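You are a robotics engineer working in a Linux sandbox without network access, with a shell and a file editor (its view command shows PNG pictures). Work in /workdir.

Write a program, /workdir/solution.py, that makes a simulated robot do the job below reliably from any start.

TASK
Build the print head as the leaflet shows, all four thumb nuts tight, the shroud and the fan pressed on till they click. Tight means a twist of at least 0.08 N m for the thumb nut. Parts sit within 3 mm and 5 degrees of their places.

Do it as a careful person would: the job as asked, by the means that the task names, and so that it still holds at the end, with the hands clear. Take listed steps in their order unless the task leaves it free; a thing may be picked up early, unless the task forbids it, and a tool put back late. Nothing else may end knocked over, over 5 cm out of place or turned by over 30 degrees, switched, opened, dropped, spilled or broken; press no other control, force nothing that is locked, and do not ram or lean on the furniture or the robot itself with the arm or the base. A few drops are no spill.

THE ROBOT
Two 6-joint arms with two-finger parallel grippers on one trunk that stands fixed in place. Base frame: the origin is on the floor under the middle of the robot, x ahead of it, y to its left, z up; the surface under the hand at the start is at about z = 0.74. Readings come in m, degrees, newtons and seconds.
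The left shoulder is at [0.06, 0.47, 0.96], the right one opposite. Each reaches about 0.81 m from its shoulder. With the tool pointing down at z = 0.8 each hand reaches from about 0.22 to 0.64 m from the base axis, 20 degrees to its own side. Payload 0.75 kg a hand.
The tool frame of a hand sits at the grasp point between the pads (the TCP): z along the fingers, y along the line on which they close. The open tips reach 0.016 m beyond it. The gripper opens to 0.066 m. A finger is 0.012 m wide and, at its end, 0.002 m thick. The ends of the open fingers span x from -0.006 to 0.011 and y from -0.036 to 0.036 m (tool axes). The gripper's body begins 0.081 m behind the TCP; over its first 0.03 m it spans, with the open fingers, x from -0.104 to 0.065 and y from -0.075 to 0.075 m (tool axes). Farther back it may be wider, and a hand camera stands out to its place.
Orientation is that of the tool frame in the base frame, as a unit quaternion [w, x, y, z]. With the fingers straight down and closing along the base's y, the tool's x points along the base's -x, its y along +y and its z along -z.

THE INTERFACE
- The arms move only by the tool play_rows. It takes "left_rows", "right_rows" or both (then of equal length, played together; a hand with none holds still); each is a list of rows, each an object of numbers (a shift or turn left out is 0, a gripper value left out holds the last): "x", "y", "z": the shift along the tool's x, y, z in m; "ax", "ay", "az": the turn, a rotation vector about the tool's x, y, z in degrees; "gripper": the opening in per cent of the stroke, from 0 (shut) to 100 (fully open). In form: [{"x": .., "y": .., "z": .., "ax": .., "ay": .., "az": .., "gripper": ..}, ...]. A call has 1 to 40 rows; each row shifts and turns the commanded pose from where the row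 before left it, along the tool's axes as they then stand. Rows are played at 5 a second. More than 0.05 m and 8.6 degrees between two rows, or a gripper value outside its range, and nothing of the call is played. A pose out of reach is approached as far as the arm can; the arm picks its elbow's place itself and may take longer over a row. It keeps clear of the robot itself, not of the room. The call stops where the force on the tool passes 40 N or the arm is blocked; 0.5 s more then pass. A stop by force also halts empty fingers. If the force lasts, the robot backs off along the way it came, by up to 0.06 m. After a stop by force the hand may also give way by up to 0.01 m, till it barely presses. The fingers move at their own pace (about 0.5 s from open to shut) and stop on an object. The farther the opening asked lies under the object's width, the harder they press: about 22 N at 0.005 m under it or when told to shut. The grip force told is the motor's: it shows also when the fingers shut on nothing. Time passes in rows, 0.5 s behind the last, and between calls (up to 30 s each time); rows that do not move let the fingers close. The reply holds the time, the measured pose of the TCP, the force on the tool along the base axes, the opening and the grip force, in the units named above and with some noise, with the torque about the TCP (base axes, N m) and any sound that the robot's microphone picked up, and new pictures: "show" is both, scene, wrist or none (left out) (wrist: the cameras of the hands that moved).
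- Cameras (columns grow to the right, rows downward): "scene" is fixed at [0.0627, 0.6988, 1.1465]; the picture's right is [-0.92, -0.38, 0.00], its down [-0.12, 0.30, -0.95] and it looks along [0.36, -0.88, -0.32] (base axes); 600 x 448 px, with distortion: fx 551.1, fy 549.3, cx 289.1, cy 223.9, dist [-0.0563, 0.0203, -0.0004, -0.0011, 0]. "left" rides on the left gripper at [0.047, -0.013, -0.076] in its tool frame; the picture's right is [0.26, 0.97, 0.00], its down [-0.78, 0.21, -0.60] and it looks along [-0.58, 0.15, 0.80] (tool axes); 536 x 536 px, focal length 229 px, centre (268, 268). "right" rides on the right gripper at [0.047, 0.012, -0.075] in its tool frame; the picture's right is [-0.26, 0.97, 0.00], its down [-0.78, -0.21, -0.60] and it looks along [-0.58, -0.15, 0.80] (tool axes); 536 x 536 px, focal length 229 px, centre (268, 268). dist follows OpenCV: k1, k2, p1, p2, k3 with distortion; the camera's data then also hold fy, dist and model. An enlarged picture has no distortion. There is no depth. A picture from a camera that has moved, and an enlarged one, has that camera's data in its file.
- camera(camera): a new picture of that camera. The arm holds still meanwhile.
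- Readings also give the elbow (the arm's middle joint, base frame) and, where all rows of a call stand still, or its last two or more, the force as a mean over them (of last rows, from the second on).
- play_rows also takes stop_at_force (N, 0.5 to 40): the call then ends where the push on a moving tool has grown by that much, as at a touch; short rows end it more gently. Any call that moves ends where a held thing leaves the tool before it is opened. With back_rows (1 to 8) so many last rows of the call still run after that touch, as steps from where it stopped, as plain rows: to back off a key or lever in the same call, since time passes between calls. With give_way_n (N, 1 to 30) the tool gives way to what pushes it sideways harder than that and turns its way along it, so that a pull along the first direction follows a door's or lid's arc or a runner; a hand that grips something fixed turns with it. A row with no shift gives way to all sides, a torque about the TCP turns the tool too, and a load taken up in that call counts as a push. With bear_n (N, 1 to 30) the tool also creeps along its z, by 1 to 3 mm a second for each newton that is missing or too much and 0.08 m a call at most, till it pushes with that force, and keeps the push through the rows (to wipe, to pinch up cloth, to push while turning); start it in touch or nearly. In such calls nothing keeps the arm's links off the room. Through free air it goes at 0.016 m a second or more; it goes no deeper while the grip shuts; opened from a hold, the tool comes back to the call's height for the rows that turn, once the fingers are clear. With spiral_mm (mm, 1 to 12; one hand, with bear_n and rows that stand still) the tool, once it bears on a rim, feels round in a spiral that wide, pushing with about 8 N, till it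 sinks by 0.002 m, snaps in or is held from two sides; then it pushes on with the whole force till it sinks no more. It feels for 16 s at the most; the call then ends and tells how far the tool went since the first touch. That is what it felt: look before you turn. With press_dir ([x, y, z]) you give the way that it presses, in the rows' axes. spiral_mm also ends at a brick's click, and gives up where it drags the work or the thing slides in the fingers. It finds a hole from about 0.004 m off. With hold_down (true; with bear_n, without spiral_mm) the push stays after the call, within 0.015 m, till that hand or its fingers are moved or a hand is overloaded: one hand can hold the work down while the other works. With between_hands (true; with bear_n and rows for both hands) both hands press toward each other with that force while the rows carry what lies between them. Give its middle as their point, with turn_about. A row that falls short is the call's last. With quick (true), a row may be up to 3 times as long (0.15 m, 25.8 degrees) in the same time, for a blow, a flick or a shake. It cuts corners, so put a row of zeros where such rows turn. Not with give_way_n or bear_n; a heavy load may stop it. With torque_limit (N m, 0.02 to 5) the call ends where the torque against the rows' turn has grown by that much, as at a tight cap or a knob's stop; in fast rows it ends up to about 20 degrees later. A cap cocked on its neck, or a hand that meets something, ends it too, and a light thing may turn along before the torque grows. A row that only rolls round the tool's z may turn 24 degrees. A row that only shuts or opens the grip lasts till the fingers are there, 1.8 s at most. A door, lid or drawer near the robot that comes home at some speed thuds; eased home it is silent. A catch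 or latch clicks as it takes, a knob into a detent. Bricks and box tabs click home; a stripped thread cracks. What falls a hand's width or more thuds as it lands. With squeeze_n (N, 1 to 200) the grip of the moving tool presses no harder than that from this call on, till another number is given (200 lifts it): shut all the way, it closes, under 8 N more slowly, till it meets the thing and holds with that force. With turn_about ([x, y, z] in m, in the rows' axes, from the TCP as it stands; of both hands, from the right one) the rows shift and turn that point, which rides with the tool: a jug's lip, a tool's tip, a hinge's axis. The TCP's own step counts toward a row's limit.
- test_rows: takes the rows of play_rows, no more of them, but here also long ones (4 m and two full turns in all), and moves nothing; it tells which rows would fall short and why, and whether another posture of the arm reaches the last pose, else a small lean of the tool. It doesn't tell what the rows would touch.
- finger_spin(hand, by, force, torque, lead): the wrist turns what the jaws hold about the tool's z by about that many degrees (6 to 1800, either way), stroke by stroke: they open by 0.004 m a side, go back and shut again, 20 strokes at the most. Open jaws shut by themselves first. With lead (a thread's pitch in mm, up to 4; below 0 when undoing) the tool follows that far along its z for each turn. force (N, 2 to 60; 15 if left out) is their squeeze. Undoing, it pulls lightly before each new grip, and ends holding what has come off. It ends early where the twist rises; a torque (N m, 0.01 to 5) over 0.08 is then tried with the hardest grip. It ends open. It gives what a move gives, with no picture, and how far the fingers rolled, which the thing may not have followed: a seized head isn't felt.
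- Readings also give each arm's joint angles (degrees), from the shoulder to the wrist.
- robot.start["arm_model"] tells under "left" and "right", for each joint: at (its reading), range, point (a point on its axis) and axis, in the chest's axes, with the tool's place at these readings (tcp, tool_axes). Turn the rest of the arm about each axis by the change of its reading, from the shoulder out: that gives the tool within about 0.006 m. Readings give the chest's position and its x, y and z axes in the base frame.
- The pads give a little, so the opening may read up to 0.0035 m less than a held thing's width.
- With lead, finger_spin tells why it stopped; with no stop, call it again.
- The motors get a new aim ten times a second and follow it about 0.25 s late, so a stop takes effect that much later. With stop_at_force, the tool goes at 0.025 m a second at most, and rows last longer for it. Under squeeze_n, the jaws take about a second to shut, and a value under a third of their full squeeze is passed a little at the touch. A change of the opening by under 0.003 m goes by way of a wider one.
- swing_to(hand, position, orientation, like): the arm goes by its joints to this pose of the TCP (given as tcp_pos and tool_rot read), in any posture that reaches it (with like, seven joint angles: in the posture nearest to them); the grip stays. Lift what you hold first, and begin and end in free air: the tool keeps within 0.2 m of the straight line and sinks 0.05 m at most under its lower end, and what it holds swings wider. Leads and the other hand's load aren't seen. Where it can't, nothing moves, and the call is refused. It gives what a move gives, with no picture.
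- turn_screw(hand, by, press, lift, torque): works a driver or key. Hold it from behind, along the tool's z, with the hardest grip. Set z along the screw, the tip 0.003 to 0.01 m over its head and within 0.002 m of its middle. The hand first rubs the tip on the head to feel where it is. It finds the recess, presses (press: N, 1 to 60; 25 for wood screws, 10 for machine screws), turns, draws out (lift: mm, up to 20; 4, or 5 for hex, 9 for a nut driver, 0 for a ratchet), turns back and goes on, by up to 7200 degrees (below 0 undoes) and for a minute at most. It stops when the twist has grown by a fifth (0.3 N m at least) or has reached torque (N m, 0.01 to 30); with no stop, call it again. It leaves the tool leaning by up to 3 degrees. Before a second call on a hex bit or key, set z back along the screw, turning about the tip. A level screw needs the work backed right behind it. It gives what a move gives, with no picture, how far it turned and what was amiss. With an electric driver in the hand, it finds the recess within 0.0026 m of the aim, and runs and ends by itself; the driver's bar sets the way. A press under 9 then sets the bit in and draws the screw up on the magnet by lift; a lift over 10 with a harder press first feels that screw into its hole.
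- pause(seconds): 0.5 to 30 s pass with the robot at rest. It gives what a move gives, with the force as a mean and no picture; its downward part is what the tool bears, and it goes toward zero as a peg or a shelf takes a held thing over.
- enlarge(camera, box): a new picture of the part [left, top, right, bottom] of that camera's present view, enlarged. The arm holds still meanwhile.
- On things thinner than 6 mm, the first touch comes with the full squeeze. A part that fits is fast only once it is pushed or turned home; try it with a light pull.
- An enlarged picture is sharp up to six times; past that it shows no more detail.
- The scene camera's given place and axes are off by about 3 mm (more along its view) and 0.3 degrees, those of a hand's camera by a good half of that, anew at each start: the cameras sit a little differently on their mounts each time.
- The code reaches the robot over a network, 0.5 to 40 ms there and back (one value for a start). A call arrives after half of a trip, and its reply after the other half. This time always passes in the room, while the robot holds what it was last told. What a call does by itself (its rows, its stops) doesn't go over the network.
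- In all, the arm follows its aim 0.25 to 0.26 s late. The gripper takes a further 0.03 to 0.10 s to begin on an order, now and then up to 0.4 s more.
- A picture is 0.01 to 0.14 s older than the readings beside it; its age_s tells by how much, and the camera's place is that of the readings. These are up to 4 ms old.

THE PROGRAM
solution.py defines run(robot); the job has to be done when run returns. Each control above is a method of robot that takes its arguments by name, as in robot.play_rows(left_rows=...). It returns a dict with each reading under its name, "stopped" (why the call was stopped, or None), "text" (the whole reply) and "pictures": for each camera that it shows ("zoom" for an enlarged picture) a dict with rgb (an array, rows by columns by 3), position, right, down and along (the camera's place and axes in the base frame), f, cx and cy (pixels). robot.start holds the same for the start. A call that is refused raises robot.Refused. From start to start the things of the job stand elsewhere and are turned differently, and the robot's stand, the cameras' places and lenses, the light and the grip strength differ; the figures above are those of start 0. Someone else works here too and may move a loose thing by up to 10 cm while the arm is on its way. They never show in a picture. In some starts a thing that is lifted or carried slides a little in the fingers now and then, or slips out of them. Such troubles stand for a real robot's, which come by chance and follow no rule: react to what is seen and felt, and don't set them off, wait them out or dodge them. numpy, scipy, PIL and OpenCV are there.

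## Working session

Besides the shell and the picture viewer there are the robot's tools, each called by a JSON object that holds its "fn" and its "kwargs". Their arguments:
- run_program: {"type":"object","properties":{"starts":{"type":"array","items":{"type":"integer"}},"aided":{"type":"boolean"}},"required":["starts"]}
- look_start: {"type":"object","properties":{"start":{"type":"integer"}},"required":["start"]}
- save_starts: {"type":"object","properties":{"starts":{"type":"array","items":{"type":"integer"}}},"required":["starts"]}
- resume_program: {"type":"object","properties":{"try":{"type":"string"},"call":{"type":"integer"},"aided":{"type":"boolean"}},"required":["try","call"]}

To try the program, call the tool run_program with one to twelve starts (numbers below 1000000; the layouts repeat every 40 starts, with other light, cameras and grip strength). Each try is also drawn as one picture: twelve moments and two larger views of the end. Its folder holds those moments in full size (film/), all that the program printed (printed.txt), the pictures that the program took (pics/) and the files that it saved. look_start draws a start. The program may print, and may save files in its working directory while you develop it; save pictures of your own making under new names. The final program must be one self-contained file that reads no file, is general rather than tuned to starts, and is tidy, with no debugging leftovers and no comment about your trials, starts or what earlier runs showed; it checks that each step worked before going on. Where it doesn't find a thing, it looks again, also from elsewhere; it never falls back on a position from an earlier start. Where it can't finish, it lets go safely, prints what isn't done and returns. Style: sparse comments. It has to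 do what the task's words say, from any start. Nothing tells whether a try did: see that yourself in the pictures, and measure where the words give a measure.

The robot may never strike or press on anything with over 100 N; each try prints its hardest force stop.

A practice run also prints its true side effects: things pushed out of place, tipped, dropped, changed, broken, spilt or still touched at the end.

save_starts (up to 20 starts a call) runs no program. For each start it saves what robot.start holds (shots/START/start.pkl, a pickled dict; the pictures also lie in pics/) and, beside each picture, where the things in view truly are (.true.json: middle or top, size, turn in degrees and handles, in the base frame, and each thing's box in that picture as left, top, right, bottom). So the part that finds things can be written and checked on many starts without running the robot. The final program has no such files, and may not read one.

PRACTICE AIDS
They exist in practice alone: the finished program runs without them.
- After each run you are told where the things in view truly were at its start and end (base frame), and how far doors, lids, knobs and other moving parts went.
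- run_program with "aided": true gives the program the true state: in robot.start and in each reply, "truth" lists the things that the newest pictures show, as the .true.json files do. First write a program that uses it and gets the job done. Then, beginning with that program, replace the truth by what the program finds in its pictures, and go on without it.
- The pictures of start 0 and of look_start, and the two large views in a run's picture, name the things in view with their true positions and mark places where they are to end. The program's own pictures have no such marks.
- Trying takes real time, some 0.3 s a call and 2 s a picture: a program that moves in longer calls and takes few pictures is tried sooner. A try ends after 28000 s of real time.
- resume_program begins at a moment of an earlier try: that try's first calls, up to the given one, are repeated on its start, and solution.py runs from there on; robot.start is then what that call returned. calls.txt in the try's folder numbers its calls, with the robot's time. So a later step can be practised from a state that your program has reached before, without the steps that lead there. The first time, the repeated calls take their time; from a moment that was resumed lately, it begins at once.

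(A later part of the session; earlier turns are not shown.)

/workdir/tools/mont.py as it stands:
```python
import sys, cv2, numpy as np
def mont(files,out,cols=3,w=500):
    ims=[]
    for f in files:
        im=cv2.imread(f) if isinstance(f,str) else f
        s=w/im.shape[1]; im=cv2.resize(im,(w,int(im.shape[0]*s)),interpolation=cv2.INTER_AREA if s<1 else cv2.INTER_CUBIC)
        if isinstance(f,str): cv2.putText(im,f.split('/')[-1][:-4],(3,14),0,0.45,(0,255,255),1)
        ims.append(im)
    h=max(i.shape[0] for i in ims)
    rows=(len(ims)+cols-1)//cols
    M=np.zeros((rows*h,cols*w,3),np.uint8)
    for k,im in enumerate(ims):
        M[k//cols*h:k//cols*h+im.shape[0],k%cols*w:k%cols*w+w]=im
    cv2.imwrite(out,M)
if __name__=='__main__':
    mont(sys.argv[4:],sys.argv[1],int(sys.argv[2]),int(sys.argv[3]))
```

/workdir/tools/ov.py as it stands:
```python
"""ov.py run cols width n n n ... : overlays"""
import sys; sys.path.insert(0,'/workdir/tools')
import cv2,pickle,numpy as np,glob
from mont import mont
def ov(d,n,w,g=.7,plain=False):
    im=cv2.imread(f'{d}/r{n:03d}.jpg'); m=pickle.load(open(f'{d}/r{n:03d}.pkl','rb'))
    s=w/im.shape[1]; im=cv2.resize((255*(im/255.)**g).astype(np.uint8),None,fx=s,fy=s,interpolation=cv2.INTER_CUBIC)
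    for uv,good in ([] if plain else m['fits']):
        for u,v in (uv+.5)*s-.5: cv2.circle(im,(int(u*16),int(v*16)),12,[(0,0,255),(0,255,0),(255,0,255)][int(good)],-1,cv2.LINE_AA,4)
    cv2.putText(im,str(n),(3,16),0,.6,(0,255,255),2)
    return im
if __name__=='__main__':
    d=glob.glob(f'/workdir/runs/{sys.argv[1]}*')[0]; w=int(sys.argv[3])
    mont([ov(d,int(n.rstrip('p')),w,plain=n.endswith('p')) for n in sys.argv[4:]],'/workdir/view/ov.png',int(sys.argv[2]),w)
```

```bash
cd /workdir; python3 tools/ov.py 036_start56 3 520 64 65 66 67 69 70; cp view/ov.png view/a.png; python3 tools/ov.py 036_start51 3 520 343 344 345 347 374 379; cat src/see.py
```

```text
def woodiness(rgb):
    r, g, b = np.moveaxis(rgb.astype(np.float32) + 1, -1, 0)
    return (r > 60) & (r < 252) & (g / r > 0.66) & (g / r < 0.97) & (b / g > 0.5) & (b / g < 0.88)


class View:
    """One picture, with the camera's pose T in the frame that bodies are given in."""

    def __init__(self, pic, T, wood=None):
        self.rgb, self.T, self.maps = pic['rgb'], T, {}
        self.f, self.c = pic['f'], np.array([pic['cx'], pic['cy']]) - 0.5
        self.size = np.array(self.rgb.shape[1::-1])
        small = self.rgb[::4, ::4]
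        mask = woodiness(small)
        if wood is None:
            wood = np.median(small[mask], axis=0) if mask.sum() > 200 else np.array([170.0, 140, 100])
        level = np.median(small[mask][:, 1]) if mask.sum() > 500 else wood[1]
        self.wood = wood * level / wood[1]
        self.norm = cv2.GaussianBlur(self.rgb.astype(np.float32), (0, 0), 0.7) / self.wood.astype(np.float32)
        self.feature = cv2.transform(self.norm, np.float32([[0.25, 0.3, 0.15], [1.3, -1.3, 0], [0, 0.8, -0.8]]))

    def project(self, pts):
        c = (pts - self.T[:3, 3]) @ self.T[:3, :3]
        return c[..., :2] / np.maximum(c[..., 2:], 1e-4) * self.f + self.c, c

    def ray(self, uv):
        uv = np.asarray(uv, float)
        return np.concatenate([(uv - self.c) / self.f, np.ones(uv.shape[:-1] + (1,))], -1) @ self.T[:3, :3].T

    def on_plane(self, uv, z):
        d = self.ray(uv)
        return self.T[:3, 3] + d * (z - self.T[2, 3]) / d[..., 2:]

    def steep(self, pts):
        d = self.T[:3, 3] - pts
        return np.linalg.norm(d, axis=-1) < 1.8 * d[..., 2]

    def sample(self, image, uv):
        uv = uv.astype(np.float32)
        return cv2.remap(image, uv[..., 0], uv[..., 1], cv2.INTER_LINEAR, borderMode=cv2.BORDER_REPLICATE)

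    def open_to(self, pts, blockers, border=3):
        uv, c = self.project(pts)
        ok = (c[:, 2] > 0.02) & (uv > border).all(1) & (uv < self.size - 1 - border).all(1)
        for shape, T, margin in blockers:
            if ok.any():
                Ti = inv(T)
                ok[ok] = ~shape.hides(apply(Ti, self.T[:3, 3]), apply(Ti, pts[ok]), margin)
        return ok

    def edges(self, shape, T, blockers=(), limit=400):
        """The edge points of a shape that show in this picture, with their weights."""
        eye = apply(inv(T), self.T[:3, 3])
        look = eye - shape.pts
        f1, f2 = (look * shape.n1).sum(1) > 0, (look * shape.n2).sum(1) > 0
        weight = shape.weight * np.where(f1 != f2, 1, shape.sharp * f1)
        idx = np.flatnonzero(weight > 0)
        idx = idx[self.open_to(apply(T, shape.pts[idx]), [(shape, T, -0.00012), *blockers])]
        if len(idx) > limit:
            idx = idx[np.linspace(0, len(idx) - 1, limit).astype(int)]
        return idx, weight[idx]

    def normals(self, shape, T, idx):
        pts = apply(T, shape.pts[idx])
        uv, c = self.project(pts)
        t = self.project(pts + shape.dirs[idx] @ T[:3, :3].T * 1e-4)[0] - uv
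        t /= np.linalg.norm(t, axis=1)[:, None] + 1e-12
        return pts, uv, c, np.c_[-t[:, 1], t[:, 0]]

    def nearest_edge(self, uv, n, reach):
        """Offset along each normal to the likeliest edge, and its strength."""
        k = int(np.ceil(reach)) + 2
        d = np.arange(-k, k + 1)
        line = uv[:, None] + d[None, :, None] * n[:, None]
        side = (n[:, ::-1] * [1, -1])[:, None]
        a, b, c = (self.sample(self.feature, line + s * side) for s in (-1, 0, 1))
        mean = (a + b + c) / 3
        g = np.linalg.norm(mean[:, 2:] - mean[:, :-2], axis=2) / 2
        along = np.linalg.norm(c - a, axis=2)[:, 2:-2] / 2
        mid = g[:, 1:-1]
        peak = (mid >= g[:, :-2]) & (mid > g[:, 2:]) & (mid > along)
        score = peak * mid / (mid + 0.06) * np.exp(-(d[2:-2] / reach) ** 2)
        j, i = score.argmax(1), np.arange(len(uv))
        lo, top, hi = g[i, j], g[i, j + 1], g[i, j + 2]
        shift = np.clip(0.5 * (lo - hi) / np.minimum(lo - 2 * top + hi, -1e-9), -0.5, 0.5)
        return d[2:-2][j] + shift, top * peak[i, j]

    def responses(self, blur):
        if blur in self.maps:
            return self.maps[blur]
        gx, gy = (cv2.Sobel(self.feature, cv2.CV_32F, *d, ksize=3) / 8 for d in ((1, 0), (0, 1)))
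        xx, xy, yy = (gx * gx).sum(2), (gx * gy).sum(2), (gy * gy).sum(2)
        total = xx + yy
        strength = total / (total + 0.025 ** 2) / (total + 1e-9)
        maps = []
        for a in np.arange(8) * np.pi / 8:
            fit = np.maximum((xx - yy) * np.float32(np.cos(2 * a)) + 2 * xy * np.float32(np.sin(2 * a)), 0) * strength
            maps.append(cv2.GaussianBlur(fit, (0, 0), blur))
        self.maps[blur] = np.array(maps)
        return self.maps[blur]


def search(view, shape, poses, reach, blockers=(), blur=1.0):
    """Slide each pose over the picture by up to reach pixels; gives (score, pose index, pixel shift), best first."""
    maps = np.pad(view.responses(blur), ((0, 0), (reach, reach), (reach, reach)))
    found = []
    for k, T in enumerate(poses):
        idx, w = view.edges(shape, T, blockers, 140)
        if len(idx) < 10:
            continue
        _, uv, _, n = view.normals(shape, T, idx)
        bins = np.round(np.arctan2(n[:, 1], n[:, 0]) * 8 / np.pi).astype(int) % 8
        total = np.zeros((2 * reach + 1,) * 2, np.float32)
        for (u, v), b, wi in zip(np.round(uv).astype(int), bins, w):
            total += np.float32(wi) * maps[b, v:v + 2 * reach + 1, u:u + 2 * reach + 1]
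        _, best, _, at = cv2.minMaxLoc(total)
        found.append((best / w.sum(), k, np.array(at) - reach))
    return sorted(found, key=lambda f: -f[0])


class Body:
    """A shape at a pose, with the covariance of that pose (shift and turn about its origin)."""

    def __init__(self, shape, T, cov, blockers=()):
        self.shape, self.T, self.prior, self.blockers = shape, T.copy(), T.copy(), blockers
        self.root = np.linalg.cholesky(cov + 1e-12 * np.eye(6))
        self.score, self.count = 0.0, 0


def spread(sigma, T=np.eye(4)):
    B = np.kron(np.eye(2), T[:3, :3]) * sigma
    return B @ B.T


def edge_terms(view, shape, T, idx, weight, reach):
    """Residuals (px), their weights, and their slopes for a shift and a turn of the shape about its origin."""
    pts, uv, c, n = view.normals(shape, T, idx)
    offset, strength = view.nearest_edge(uv, n, reach)
    g = np.c_[n, -(n * c[:, :2]).sum(1) / c[:, 2]] * view.f / c[:, 2:] @ view.T[:3, :3].T
    w = weight * strength ** 2 / (strength ** 2 + 0.02 ** 2)
    return offset, w, np.c_[g, np.cross(pts - T[:3, 3], g)]


def refine(view, body, reaches=(5, 4, 3, 2, 2)):
    """Fit a body to the picture's edges; body.score is the share of them that is found."""
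    for step, reach in enumerate(reaches):
        if step in (0, 2):
            idx, weight = view.edges(body.shape, body.T, body.blockers)
        body.count = len(idx)
        if len(idx) < 8:
            body.score = 0.0
            return body
        r, w, slopes = edge_terms(view, body.shape, body.T, idx, weight, reach)
        J, pull = slopes @ body.root, np.linalg.solve(body.root, gap(body.prior, body.T))
        x = np.zeros(6)
        for scale in (reach, reach / 2, reach / 3):
            robust = w / (1 + ((r - J @ x) / scale) ** 2) ** 2
            x = np.linalg.solve(J.T @ (J * robust[:, None]) + np.eye(6), J.T @ (robust * r) + pull)
        d = body.root @ x
        body.T = frame(body.T[:3, 3] + d[:3], rot(d[3:]) @ body.T[:3, :3])
        r = r - J @ x
    body.score = float((w * np.exp(-(r / (1 + view.f / 900)) ** 2)).sum() / weight.sum())
    body.info, body.pull = slopes.T @ (slopes * robust[:, None]), slopes.T @ (robust * r)
    body.surprise = float((np.linalg.solve(body.root, gap(body.T, body.prior)) ** 2).sum())
    return body


def locate(view, shape, T, cov, blockers=(), turns=(0,)):
    """The best fit of a shape near the pose T."""
    centre = apply(T, shape.centre)
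    uv, c = view.project(centre)
    sway = np.sqrt(np.linalg.eigvalsh(cov[:3, :3])[-1]) * view.f / max(c[2], 0.05)
    starts = [T]
    if sway > 1.2 or len(turns) > 1:
        poses = [T @ frame(R=rot([0, 0, a])) for a in turns]
        found = search(view, shape, poses, int(np.clip(3 * sway + 2, 4, 60)), blockers, 1 + view.f / 900)
        for _, k, shift in found[:3]:
            starts.append(frame(view.ray(uv + shift) * c[2] + view.T[:3, 3] - centre) @ poses[k])
    fits = []
    for start in starts:
        body = Body(shape, T, cov, blockers)
        body.T = start
        fits.append(refine(view, body))
    return max(fits, key=lambda b: b.score and b.score - 0.003 * b.surprise)
```

View /workdir/view/a.png

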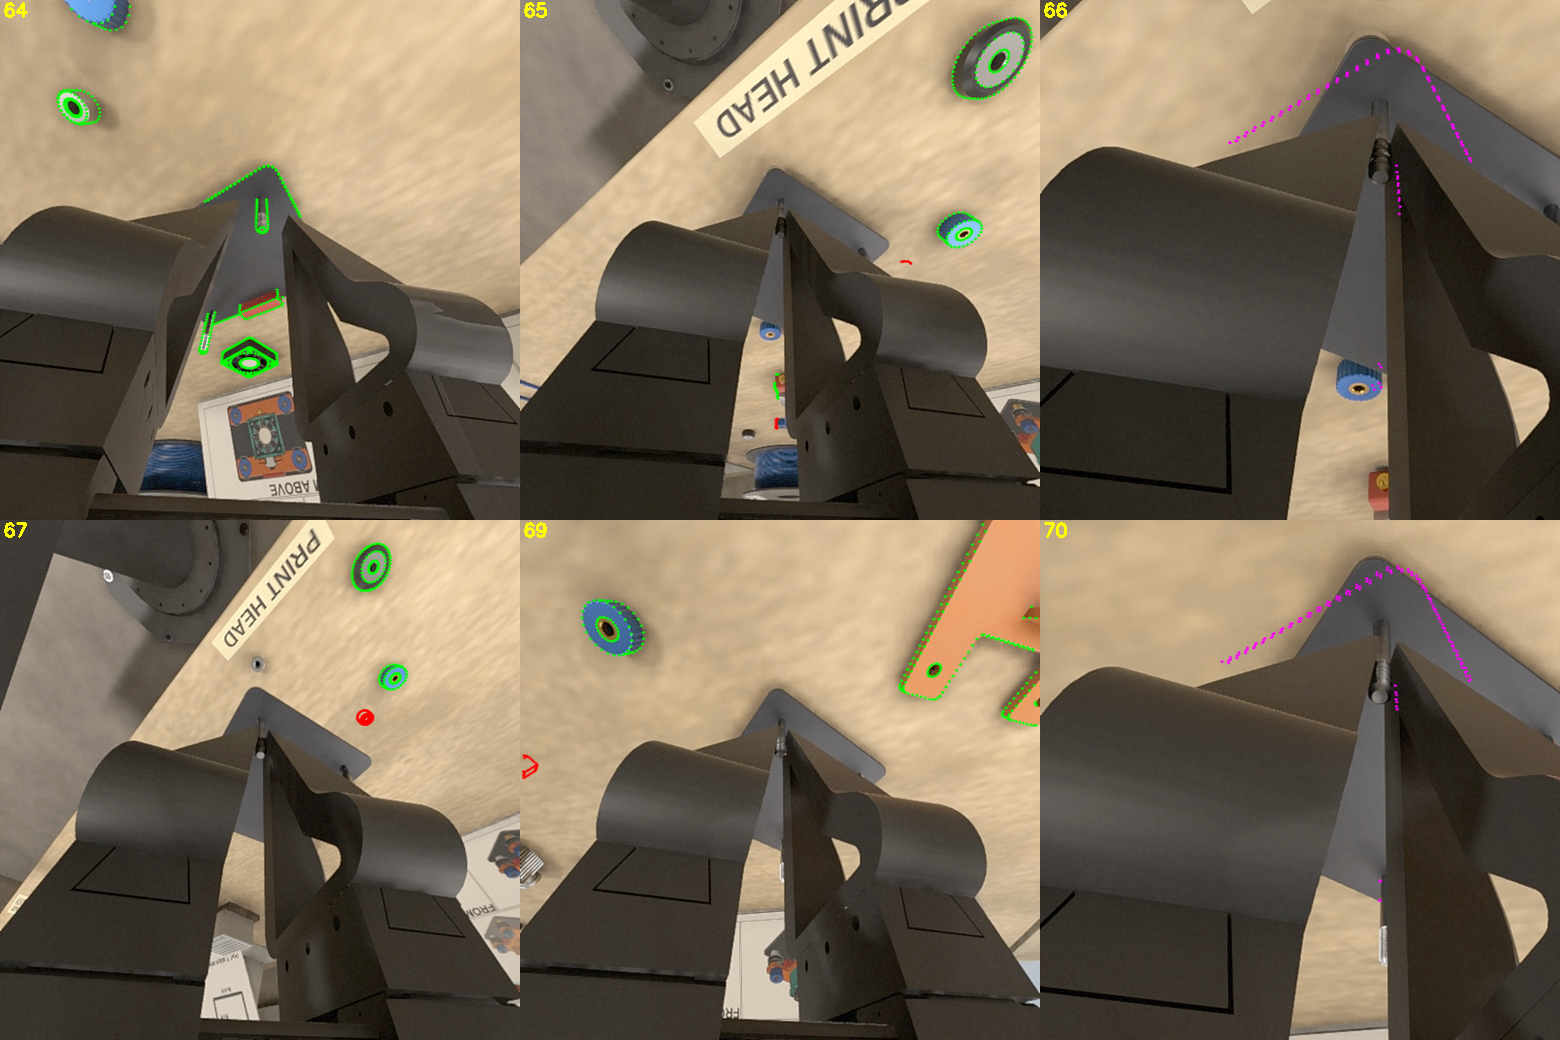

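View /workdir/view/ov.png

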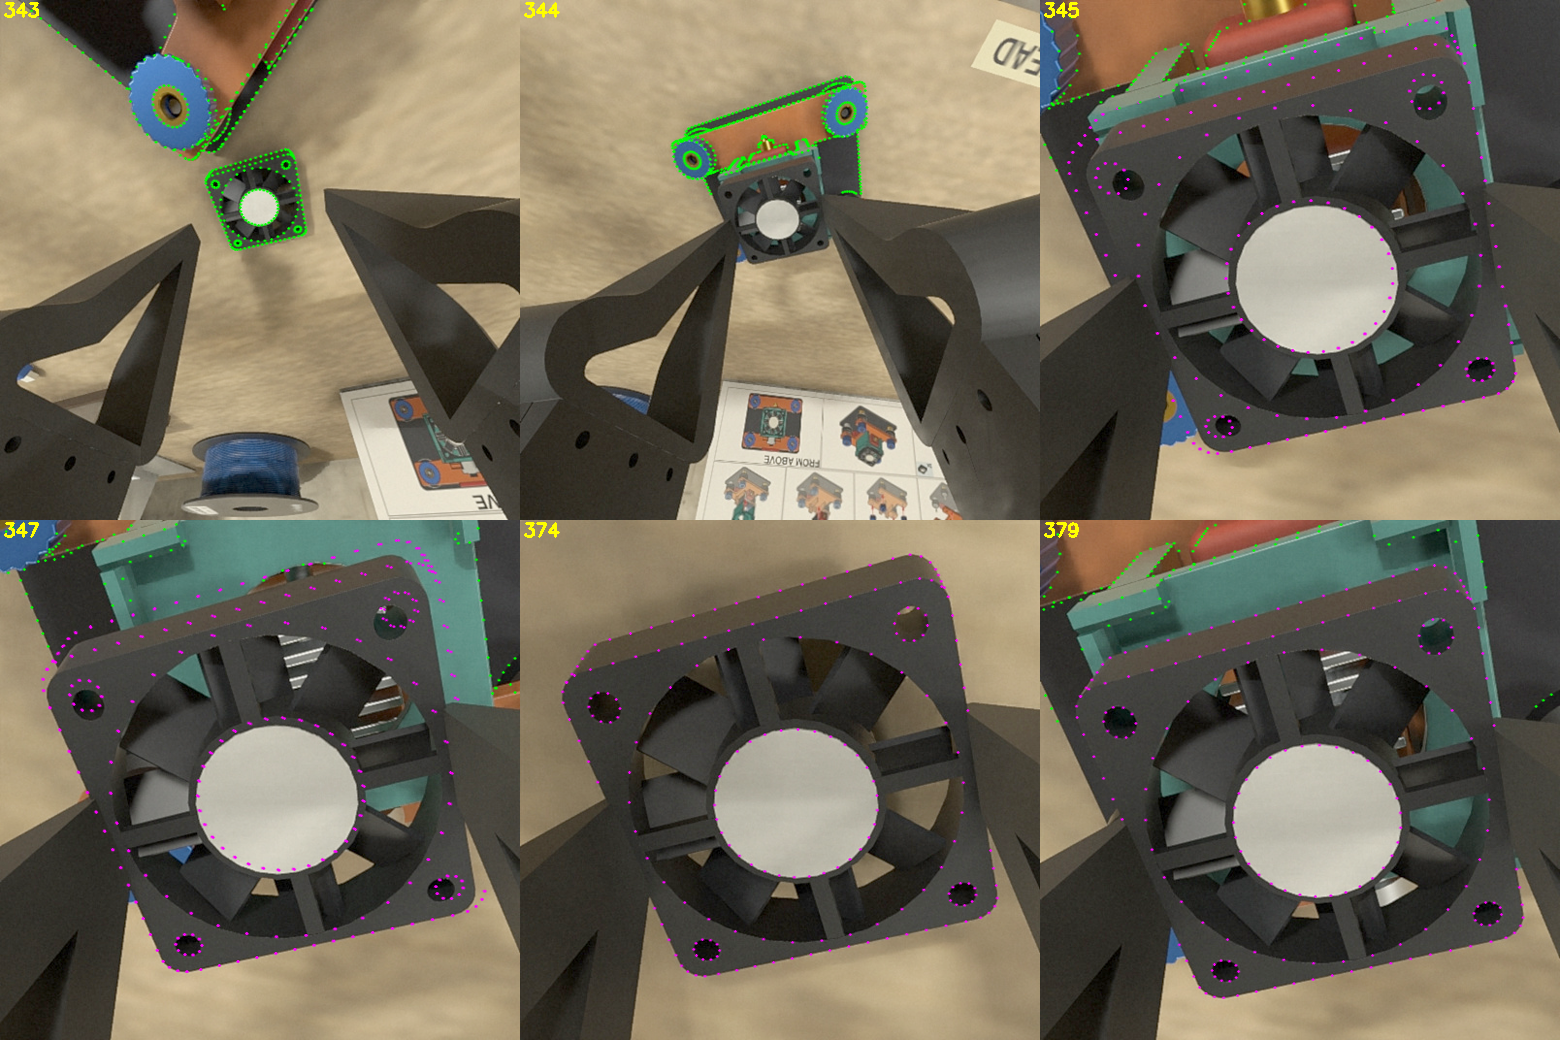

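```bash
cd /workdir; grep -v -E 'settle|pic ' runs/036_start43/log.txt | head -50 | cut -c1-160; echo ...; grep -v -E 'settle' runs/036_start43/log.txt | grep -B62 -A22 'not on its post' | cut -c1-210
```

```text
fingers left [0.73, 0.79] [[-1.7, 1.4, 0.9], [-1.7, 1.4, 1.0]]
  found mount [419.54 229.26] 11 0.89 1.00
  found hotend [276.15 115.17] -160 0.59 0.89
  found shroud [550.74  82.61] 36 0.80 1.00
  found wheel [285.61 231.62] 0 0.84 1.00
  found wheel [474.32 119.45] -0 0.89 1.00
  found wheel [425.93 384.25] -0 0.87 1.00
  found hex [263.92 190.13] 11 0.76 1.00
  found round [335.39 140.21] 0 0.68 1.00
  found hex [434.68 132.93] 41 0.81 1.00
  found plate [552.61 370.53] -170 0.79 1.00
  found wheel [370.12  26.94] -0 0.87 1.00
  found round [422.74 322.18] -0 0.65 1.00
  found nut [399.23 -37.29] 0 0.92 1.00
  found nut [372.91 -94.69] 0 0.92 1.00
  found nut [476.31 -87.38] 0 0.93 1.00
fingers right [0.91, 0.93] [[-0.3, -0.3, 3.5], [-0.3, -0.3, 3.5]]
  found fan [ 374.14 -244.06] 13 0.86 1.00
  found nut [ 559.53 -190.58] 0 0.92 1.00
== pick round [423.61 320.23] left tilt 0 0 width 0.012 clock 52
    TRUE round [0.422, 0.319, 0.745] yaw 153.0 tilt 0 [0.74, 0.749] mine [423.5 320.1 740. ]
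    closed 0.0109 [0.11 0.15 1.2  0.19 0.37 0.24]
    grip 0.78/91 s0 [ 3.2   0.19 16.02] moved [-0.27  0.18 -0.28  0.05  0.03  0.04] w 0.0109
    off [ 1.11  0.6  29.22 -0.18 -0.26  0.05] press 0.7 [ 1.04 -0.54  3.55]
    grip 0.65/93 s0 [ 3.35  0.13 15.73] moved [ 0.15 -0.06 -0.29 -0.    0.07  0.01] w 0.0109
    off [-0.32  0.23  1.43  0.05 -0.12 -1.33] press 0.0 [ 2.19 -0.36  2.82]
    rests 0.76/87 c1.00 above 0.4 [-0.19  0.07  0.39 -0.09  0.14  0.01]
    TRUE round [0.597, 0.346, 0.75] yaw 148.0 tilt 0 [0.746, 0.755] mine [598.5 347.9 746. ]
    TRUE plate [0.552, 0.368, 0.76] yaw -168.0 tilt 0 [0.74, 0.78] mine [553.3 369.2 740. ]
== pick round [336.69 137.71] left tilt 0 0 width 0.012 clock 81
    TRUE round [0.336, 0.137, 0.744] yaw 45.0 tilt 0 [0.74, 0.749] mine [336.7 137.5 740. ]
    closed 0.0109 [-0.1  -0.33 -0.36  0.16  0.07  0.03]
    grip 0.64/90 s0 [ 3.54  0.17 17.59] moved [ 0.18  0.16 -0.28  0.12  0.16 -0.01] w 0.0109
    off [-0.2   0.27 28.53  0.09  0.22  0.03] press 0.4 [ 2.3  -0.08  3.43]
    grip 0.51/90 s0 [ 3.63  0.14 17.46] moved [ 0.09 -0.03 -0.12  0.03  0.15 -0.  ] w 0.0109
    off [ 0.13  0.05  1.05  0.13 -0.21 -0.66] press -0.3 [1.18 0.27 2.53]
    rests 0.69/86 c1.00 above 0.6 [ 0.21 -0.09  0.53  0.22  0.18  0.05]
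    TRUE round [0.521, 0.33, 0.75] yaw -4.0 tilt 0 [0.746, 0.755] mine [521.9 332.1 746. ]
    TRUE plate [0.553, 0.368, 0.76] yaw -168.0 tilt 0 [0.74, 0.78] mine [554.6 369.9 740. ]
== pick hex [264.08 186.47] left tilt 0 0 width 0.012 clock 100
    TRUE hex [0.263, 0.185, 0.745] yaw 73.0 tilt 0 [0.74, 0.749] mine [264.  186.1 740. ]
    closed 0.0109 [-0.08  0.18  1.2   0.03  0.22 -0.04]
    grip 0.86/58 s6 [ 3.47  0.54 17.09] moved [-0.22  0.55  0.79  0.05  0.82  1.57] w 0.0109
    off [-1.29 -0.79 27.23 -0.04  0.04  0.37] press 4.4 [ 6.08 -0.34  7.56]
    grip 0.57/57 s0 [ 3.14  0.61 17.59] moved [-0.34  0.06  0.5   0.09 -0.42 -0.14] w 0.0109
    off [ 0.65  1.16  0.86 -0.05 -1.11  1.2 ] press 0.1 [-7.82  0.33  2.78]
    rests 0.70/84 c1.00 above 0.4 [-0.19  0.01  0.37  0.34 -0.03  1.43]
    TRUE hex [0.586, 0.404, 0.75] yaw 149.0 tilt 0 [0.746, 0.755] mine [587.9 406.5 746. ]
    TRUE plate [0.553, 0.367, 0.76] yaw -168.0 tilt 0 [0.74, 0.78] mine [554.8 369.  740. ]
== pick hex [436.25 132.03] left tilt 0 0 width 0.012 clock 122
...
   pic 133 (call 280, 273 s) plate 0.70/301 s0 [-0.3, 0.1, 0.2] +0/0
    grip 0.61/92 s0 [ 3.79  0.2  15.24] moved [ 0.06 -0.02 -0.08  0.09  0.1  -0.13] w 0.0226
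   pic 134 (call 281, 273 s) plate 0.75/33 s0 [-0.1, -0.0, 0.0] +0/0
    off [ 0.   -0.28  0.04 -0.25  0.12 -0.67] press 2.3 [-0.43 -0.43  5.24]
   pic 135 (call 284, 277 s) plate 0.76/400 s1 [-0.1, -0.1, -0.5] +0/0
    rests 0.78/96 c0.93 above 0.1 [ 0.01 -0.09 -0.01 -0.45 -0.3  -0.02]
   pic 136 (call 285, 277 s) plate 0.79/137 s1 [-0.1, -0.0, -0.1] +0/0
    TRUE wheel [0.508, 0.388, 0.76] yaw 41.0 tilt 0 [0.755, 0.765] mine [508.9 390.8 755.3]
    TRUE plate [0.553, 0.367, 0.76] yaw -169.0 tilt 0 [0.74, 0.78] mine [554.1 369.3 740. ]
== pick mount [419.55 229.05] left tilt 0 0 width 0.0298 clock 277
   pic 137 (call 288, 287 s) !mount 0.08/400 s2 [1.2, -1.3, 0.5]; shroud 0.71/194 s0 [-0.1, -0.4, 0.2]; nut 0.75/17 s0 [-0.2, -0.2, -0.1]; nut 0.64/70 s1 [0.2, -0.9, 0.6]; nut 0.63/70 s1 [0.2, -0.2, 0.7] +0/0
   pic 138 (call 289, 287 s) !mount 0.06/400 s0 [1.5, -0.9, 0.0] +0/0
Trying again: the mount is not where it was.
   pic 139 (call 292, 291 s) plate 0.67/400 s0 [0.1, -0.0, -0.3]; shroud 0.68/128 s0 [0.5, -0.1, -0.7]; hotend 0.55/98 s0 [0.2, -0.2, 0.2] +0/0
   spot pic  [504. 204.] ['mount']
   pic 140 (call 293, 291 s) mount 0.89/400 c1.00 s0 +0/0
  found mount [502.61 205.7 ] 11 0.89 1.00
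== pick mount [502.61 205.7 ] left tilt 0 0 width 0.0298 clock 291
   pic 141 (call 295, 294 s) mount 0.86/400 s0 [-0.1, -0.1, 0.4]; shroud 0.73/248 s1 [-0.2, -0.5, -0.7]; nut 0.62/30 s0 [-0.5, -0.3, 0.1]; nut 0.64/70 s1 [0.4, -0.2, 0.7] +0/0
   pic 142 (call 297, 295 s) mount 0.86/400 s1 [-0.3, -0.1, 0.4]; shroud 0.75/259 s1 [0.1, -0.6, -0.5]; nut 0.71/16 s0 [-0.2, -0.4, -0.1]; nut 0.60/70 s0 [0.5, -1.4, -0.0] +0/0
    TRUE mount [0.501, 0.203, 0.753] yaw 11.0 tilt 0 [0.74, 0.766] mine [502.9 205.5 740. ]
    closed 0.0285 [ 0.28 -0.39  0.36 -0.28 -0.02  0.05]
   pic 143 (call 304, 306 s) plate 0.70/159 s0 [0.0, -0.1, -0.3] +0/0
    grip 0.77/339 s0 [-1.31  0.19 25.32] moved [-0.3   0.19 -0.3  -0.2   0.04 -0.05] w 0.0285
   pic 144 (call 305, 306 s) plate 0.79/162 s0 [0.1, 0.0, 0.0] +0/0
   pic 145 (call 310, 310 s) plate 0.69/150 s0 [-0.2, -0.0, -0.2] +0/0
    off [-0.7  -0.12  6.24 -0.08  0.34  0.26] press -0.6 [ 2.19 -0.67  2.4 ]
   pic 146 (call 321, 322 s) plate 0.73/185 s0 [-0.3, -0.2, -0.2] +0/0
    grip 0.71/343 s0 [-1.31  0.22 25.29] moved [ 0.    0.03 -0.02 -0.01 -0.13  0.  ] w 0.0285
   pic 147 (call 322, 322 s) plate 0.81/185 s0 [-0.0, -0.0, 0.0] +0/0
    off [ 0.39  0.21  0.43  0.09  0.14 -0.04] press 3.3 [-0.03  0.35  6.11]
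   pic 148 (call 325, 326 s) plate 0.70/400 s1 [0.4, 0.5, 0.2] +0/0
    rests 0.81/379 c1.00 above 0.3 [ 0.15  0.1   0.1  -0.05 -0.17 -0.01]
   pic 149 (call 326, 326 s) plate 0.72/400 s1 [0.1, 0.0, 0.0] +0/0
    TRUE mount [0.553, 0.367, 0.778] yaw -169.0 tilt 0 [0.765, 0.791] mine [554.  369.1 765.3]
    TRUE plate [0.553, 0.367, 0.76] yaw -169.0 tilt 0 [0.74, 0.78] mine [554.  369.1 740. ]
== pick nut [373.67 -96.54] right tilt 0 0 width 0.019399999999999997 clock 326
   pic 150 (call 329, 335 s) shroud 0.72/248 s2 [1.9, 1.1, 0.9]; fan 0.85/38 s1 [-0.6, -0.9, 0.7]; nut 0.87/35 s1 [-0.1, 0.6, -0.5]; nut 0.83/68 s1 [0.5, 0.2, -1.2] +0/0
   pic 151 (call 331, 337 s) shroud 0.71/246 s1 [1.2, 0.7, -0.4]; nut 0.86/51 s1 [0.5, 0.8, -1.1]; nut 0.88/68 s1 [0.4, 0.4, -1.2] +0/0
    TRUE nut [0.372, -0.096, 0.745] yaw 61.0 tilt 0 [0.74, 0.75] mine [373.6 -96.5 740. ]
    closed 0.0179 [ 0.85  1.2   1.31  0.12 -0.19  0.07]
   pic 152 (call 336, 341 s) plate 0.44/400 s0 [0.9, -0.8, 0.5]; hotend 0.52/70 s1 [-0.0, -0.8, -0.4]; nut 0.83/59 s2 [1.1, -0.3, 0.6] +0/0
    grip 0.84/57 s2 [-1.08 -0.35 18.75] moved [-0.1  -0.35  0.58  0.03 -0.32  0.35] w 0.0179
   pic 153 (call 337, 341 s)  +0/0
    down [265.   27.5] [-0.81 -1.34 -0.25 -0.24  0.5  -0.18] press 0.3
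   pic 154 (call 341, 345 s) plate 0.51/400 s0 [-0.0, -0.6, 0.5]; hotend 0.42/112 s0 [-0.1, -0.2, -0.2]; nut 0.83/70 s1 [1.1, -0.1, -0.8]; nut 0.82/68 s1 [-0.4, -0.0, -1.1] +0/0
    TRUE nut [0.265, 0.028, 0.745] yaw 82.0 tilt 0 [0.74, 0.75] mine [265.7  28.8 740. ]
== pick nut [265.71  28.82] left tilt 0 0 width 0.019399999999999997 clock 345
   pic 155 (call 344, 352 s) hotend 0.46/194 s0 [0.0, -0.0, 0.6]; fan 0.79/219 s1 [1.4, -1.4, 0.3]; nut 0.87/68 s1 [0.4, 0.2, -0.9] +0/0
   pic 156 (call 347, 354 s) hotend 0.46/163 s1 [0.2, -0.4, 0.7]; fan 0.81/219 s1 [0.6, -1.3, 0.1]; nut 0.89/68 s0 [0.3, -0.3, -0.7] +0/0
    TRUE nut [0.265, 0.029, 0.745] yaw 82.0 tilt 0 [0.74, 0.75] mine [265.8  29.3 740. ]
    closed 0.0179 [ 0.43 -0.69 -0.37 -0.16  0.04  0.09]
   pic 157 (call 354, 370 s) plate 0.69/347 s0 [-0.2, 0.1, -0.3] +0/0
    grip 0.80/57 s2 [-0.13  0.3  20.54] moved [ 0.18  0.31  0.68 -0.04 -0.46 -0.27] w 0.0179
   pic 158 (call 355, 370 s) plate 0.69/151 s2 [0.1, -0.0, 0.1] +0/0
   pic 159 (call 358, 372 s) plate 0.69/327 s1 [0.0, 0.2, -0.4] +0/0
   pic 160 (call 361, 374 s) plate 0.69/304 s0 [-0.2, 0.2, 0.0] +0/0
    grip 0.82/56 s0 [-0.19  0.44 20.59] moved [-0.05  0.14  0.04 -0.05 -0.01 -0.11] w 0.0179
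   pic 161 (call 362, 374 s) plate 0.67/137 s2 [0.2, 0.1, 0.2] +0/0
    off [ 1.98 -0.42  5.91 -0.3  -0.62  0.19] press 5.7 [ 2.3 -0.6  8.6]
   pic 162 (call 367, 383 s) plate 0.58/400 s0 [0.0, -0.4, -0.1] +0/0
    nut turns 0.91 plate turned 0.3 [('car', [0.553, 0.367, 0.76], -169.0, 0)]
Trying again: the nut is not on its post.
   pic 163 (call 374, 395 s) plate 0.69/400 s1 [-0.4, 0.8, -0.1] +0/0
   spot pic  [608. 302.] ['nut']
   pic 164 (call 375, 395 s) nut 0.39/69 c1.00 s1 +0/0
  gather ['nut']
   pic 165 (call 377, 396 s) plate 0.72/400 s0 [0.2, 0.2, -0.2]; shroud 0.73/60 s0 [-0.1, -0.4, 0.5] +0/0
   spot pic  [608. 302.] ['nut']
   pic 166 (call 378, 396 s) nut 0.39/69 c1.00 s0 +0/0
  gather ['nut']
   pic 167 (call 380, 398 s) plate 0.79/400 s0 [-0.1, 0.2, -0.0]; shroud 0.68/183 s0 [-0.1, -0.3, -0.4] +0/0
   spot pic  [608. 304.] ['nut']
   pic 168 (call 381, 398 s) nut 0.40/69 c1.00 s0 +0/0
  gather ['nut']
   pic 169 (call 383, 400 s) plate 0.75/400 s0 [0.3, 0.3, 0.3] +0/0
   spot pic  [610. 304.] ['nut']
   pic 170 (call 384, 400 s) nut 0.38/69 c1.00 s0 +0/0
  gather ['nut']
   pic 171 (call 386, 403 s) plate 0.69/75 s1 [-1.0, -0.2, -0.4]; shroud 0.73/212 s0 [-0.4, 0.2, -0.4]; nut 0.81/70 s1 [-0.4, -1.5, -1.8] +0/0
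   spot pic  [610. 306.] ['nut']
   pic 172 (call 387, 403 s) nut 0.34/70 c1.00 s0 +0/0
  gather ['nut']
   pic 173 (call 389, 405 s) plate 0.63/350 s0 [-0.4, 0.1, -0.1]; shroud 0.69/125 s1 [1.1, 0.3, -0.7]; hotend 0.60/32 s0 [-0.3, 0.3, 0.2]; nut 0.73/69 s1 [0.3, -1.7, -3.2] +0/0
   spot pic  [612. 306.] ['nut']
```

```bash
cd /workdir; grep -v -E 'settle|pic ' runs/036_start8/log.txt | grep -E 'found|forget|== |Trying|gather' | head -60 | cut -c1-150;  grep -v -E 'settle|pic ' runs/036_start8/log.txt | grep -B14 -A12 -m1 'no nut within' | cut -c1-210
```

```text
  found plate [569.93  93.2 ] 162 0.76 0.96
  found mount [501.45 244.5 ] -121 0.86 0.93
  found hotend [372.84 228.69] 83 0.65 1.00
  found wheel [360.49 120.7 ] -0 0.84 1.00
  found wheel [449.27 122.58] -0 0.86 1.00
  found round [315.61 -90.93] 0 0.76 1.00
  found round [352.58 -74.74] 0 0.70 1.00
  found hex [582.89 -12.82] 58 0.79 1.00
  found hex [648.34 200.07] 42 0.78 0.88
  found fan [441.79   5.54] 72 0.90 0.88
  found wheel [ 391.33 -192.81] -0 0.88 1.00
  found nut [ 497.44 -175.76] 0 0.92 1.00
  found nut [ 455.72 -203.36] -0 0.94 1.00
  found shroud [458.69 -58.78] 2 0.78 1.00
  found wheel [ 619.28 -212.39] 0 0.84 1.00
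  found nut [ 523.28 -284.66] 0 0.94 1.00
  found nut [ 629.09 -305.14] 0 0.92 1.00
== site [0.36 0.01] ['fan']
== pick fan [444.77   6.59] right tilt 10 0 width 0.04 clock 49
== site [0.36 0.01] []
== pick plate [578.26  94.51] left tilt 10 0 width 0.005 clock 74
== pick round [325.27 -90.48] right tilt 0 0 width 0.012 clock 97
== pick round [361.58 -72.68] right tilt 0 0 width 0.012 clock 124
== pick hex [652.63 211.27] left tilt 20 0 width 0.012 clock 151
== pick hex [593.47  -5.88] right tilt 44 0 width 0.012 clock 198
== pick hex [316.18 154.35] left tilt 0 0 width 0.012 clock 221
== pick wheel [ 389.76 -193.21] right tilt 0 0 width 0.024 clock 252
== pick wheel [364.41 122.39] left tilt 0 0 width 0.024 clock 282
== pick wheel [453.43 126.49] left tilt 0 0 width 0.024 clock 310
== pick wheel [ 621.72 -212.46] right tilt 20 0 width 0.024 clock 337
== pick mount [501.95 250.11] left tilt 0 0 width 0.0298 clock 364
== pick nut [ 454.49 -204.47] right tilt 0 0 width 0.019399999999999997 clock 398
== pick nut [ 524.9  -284.84] right tilt 0 0 width 0.019399999999999997 clock 526
== pick nut [ 496.89 -176.84] right tilt 10 0 width 0.019399999999999997 clock 673
== pick nut [315.31  77.15] left tilt 0 0 width 0.019399999999999997 clock 698
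== pick nut [314.83 176.05] left tilt 0 0 width 0.019399999999999997 clock 719
== pick nut [315.22 177.07] left tilt 0 0 width 0.019399999999999997 clock 731
Trying again: there is no nut within reach.
  found nut [314.47 178.9 ] 0 0.86 1.00
  gather ['nut']
  gather ['nut']
  gather ['nut']
  gather ['nut']
  gather ['nut']
  gather ['nut']
  gather ['nut']
  gather ['nut']
  gather ['nut']
  found nut [ 630.48 -306.26] 0 0.91 1.00
== pick nut [314.56 179.06] left tilt 0 0 width 0.019399999999999997 clock 778
== pick nut [314.23 177.89] left tilt 0 0 width 0.019399999999999997 clock 797
== pick nut [315.03 177.77] left tilt 0 0 width 0.019399999999999997 clock 810
== pick nut [315.28 177.24] left tilt 0 0 width 0.019399999999999997 clock 822
Trying again: there is no nut within reach.
  found nut [314.58 176.89] 0 0.91 1.00
  gather ['nut']
  gather ['nut']
  gather ['nut']
  gather ['nut']
  gather ['nut']
    down [315.  177.5] [-0.12  1.39  0.27  0.2  -0.05  0.18] press 0.4
    TRUE nut [0.316, 0.172, 0.745] yaw -53.0 tilt 0 [0.74, 0.75] mine [314.8 176.1 740. ]
== pick nut [314.83 176.05] left tilt 0 0 width 0.019399999999999997 clock 719
    TRUE nut [0.316, 0.172, 0.745] yaw -53.0 tilt 0 [0.74, 0.75] mine [314.8 176.  740. ]
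    closed 0.0184 [0.04 0.02 0.63 0.01 0.03 0.24]
    grip 0.82/60 s1 [ 0.22  0.26 18.65] moved [-0.28  0.25 -0.22 -0.07 -0.09 -0.18] w 0.0184
    down [315.  177.5] [-0.3   0.15 -0.24  0.07 -0.04 -0.05] press 1.8
    TRUE nut [0.316, 0.173, 0.745] yaw -53.0 tilt 0 [0.74, 0.75] mine [315.2 177.1 740. ]
== pick nut [315.22 177.07] left tilt 0 0 width 0.019399999999999997 clock 731
    TRUE nut [0.316, 0.173, 0.745] yaw -53.0 tilt 0 [0.74, 0.75] mine [315.3 177.  740. ]
    closed 0.0184 [-0.03 -0.33  0.2  -0.17  0.11 -0.22]
    grip 0.83/59 s1 [-0.21  0.24 19.32] moved [-0.45  0.27  0.02 -0.01 -0.1  -0.22] w 0.0184
    down [315.  177.5] [ 0.28 -1.51  0.29  0.04 -0.09 -0.03] press 6.4
    TRUE nut [0.315, 0.175, 0.745] yaw -53.0 tilt 0 [0.74, 0.75] mine [314.4 179.  740. ]
Trying again: there is no nut within reach.
  found nut [314.47 178.9 ] 0 0.86 1.00
  gather ['nut']
  gather ['nut']
  gather ['nut']
  gather ['nut']
  gather ['nut']
  gather ['nut']
  gather ['nut']
  gather ['nut']
  gather ['nut']
  found nut [ 630.48 -306.26] 0 0.91 1.00
== pick nut [314.56 179.06] left tilt 0 0 width 0.019399999999999997 clock 778
```

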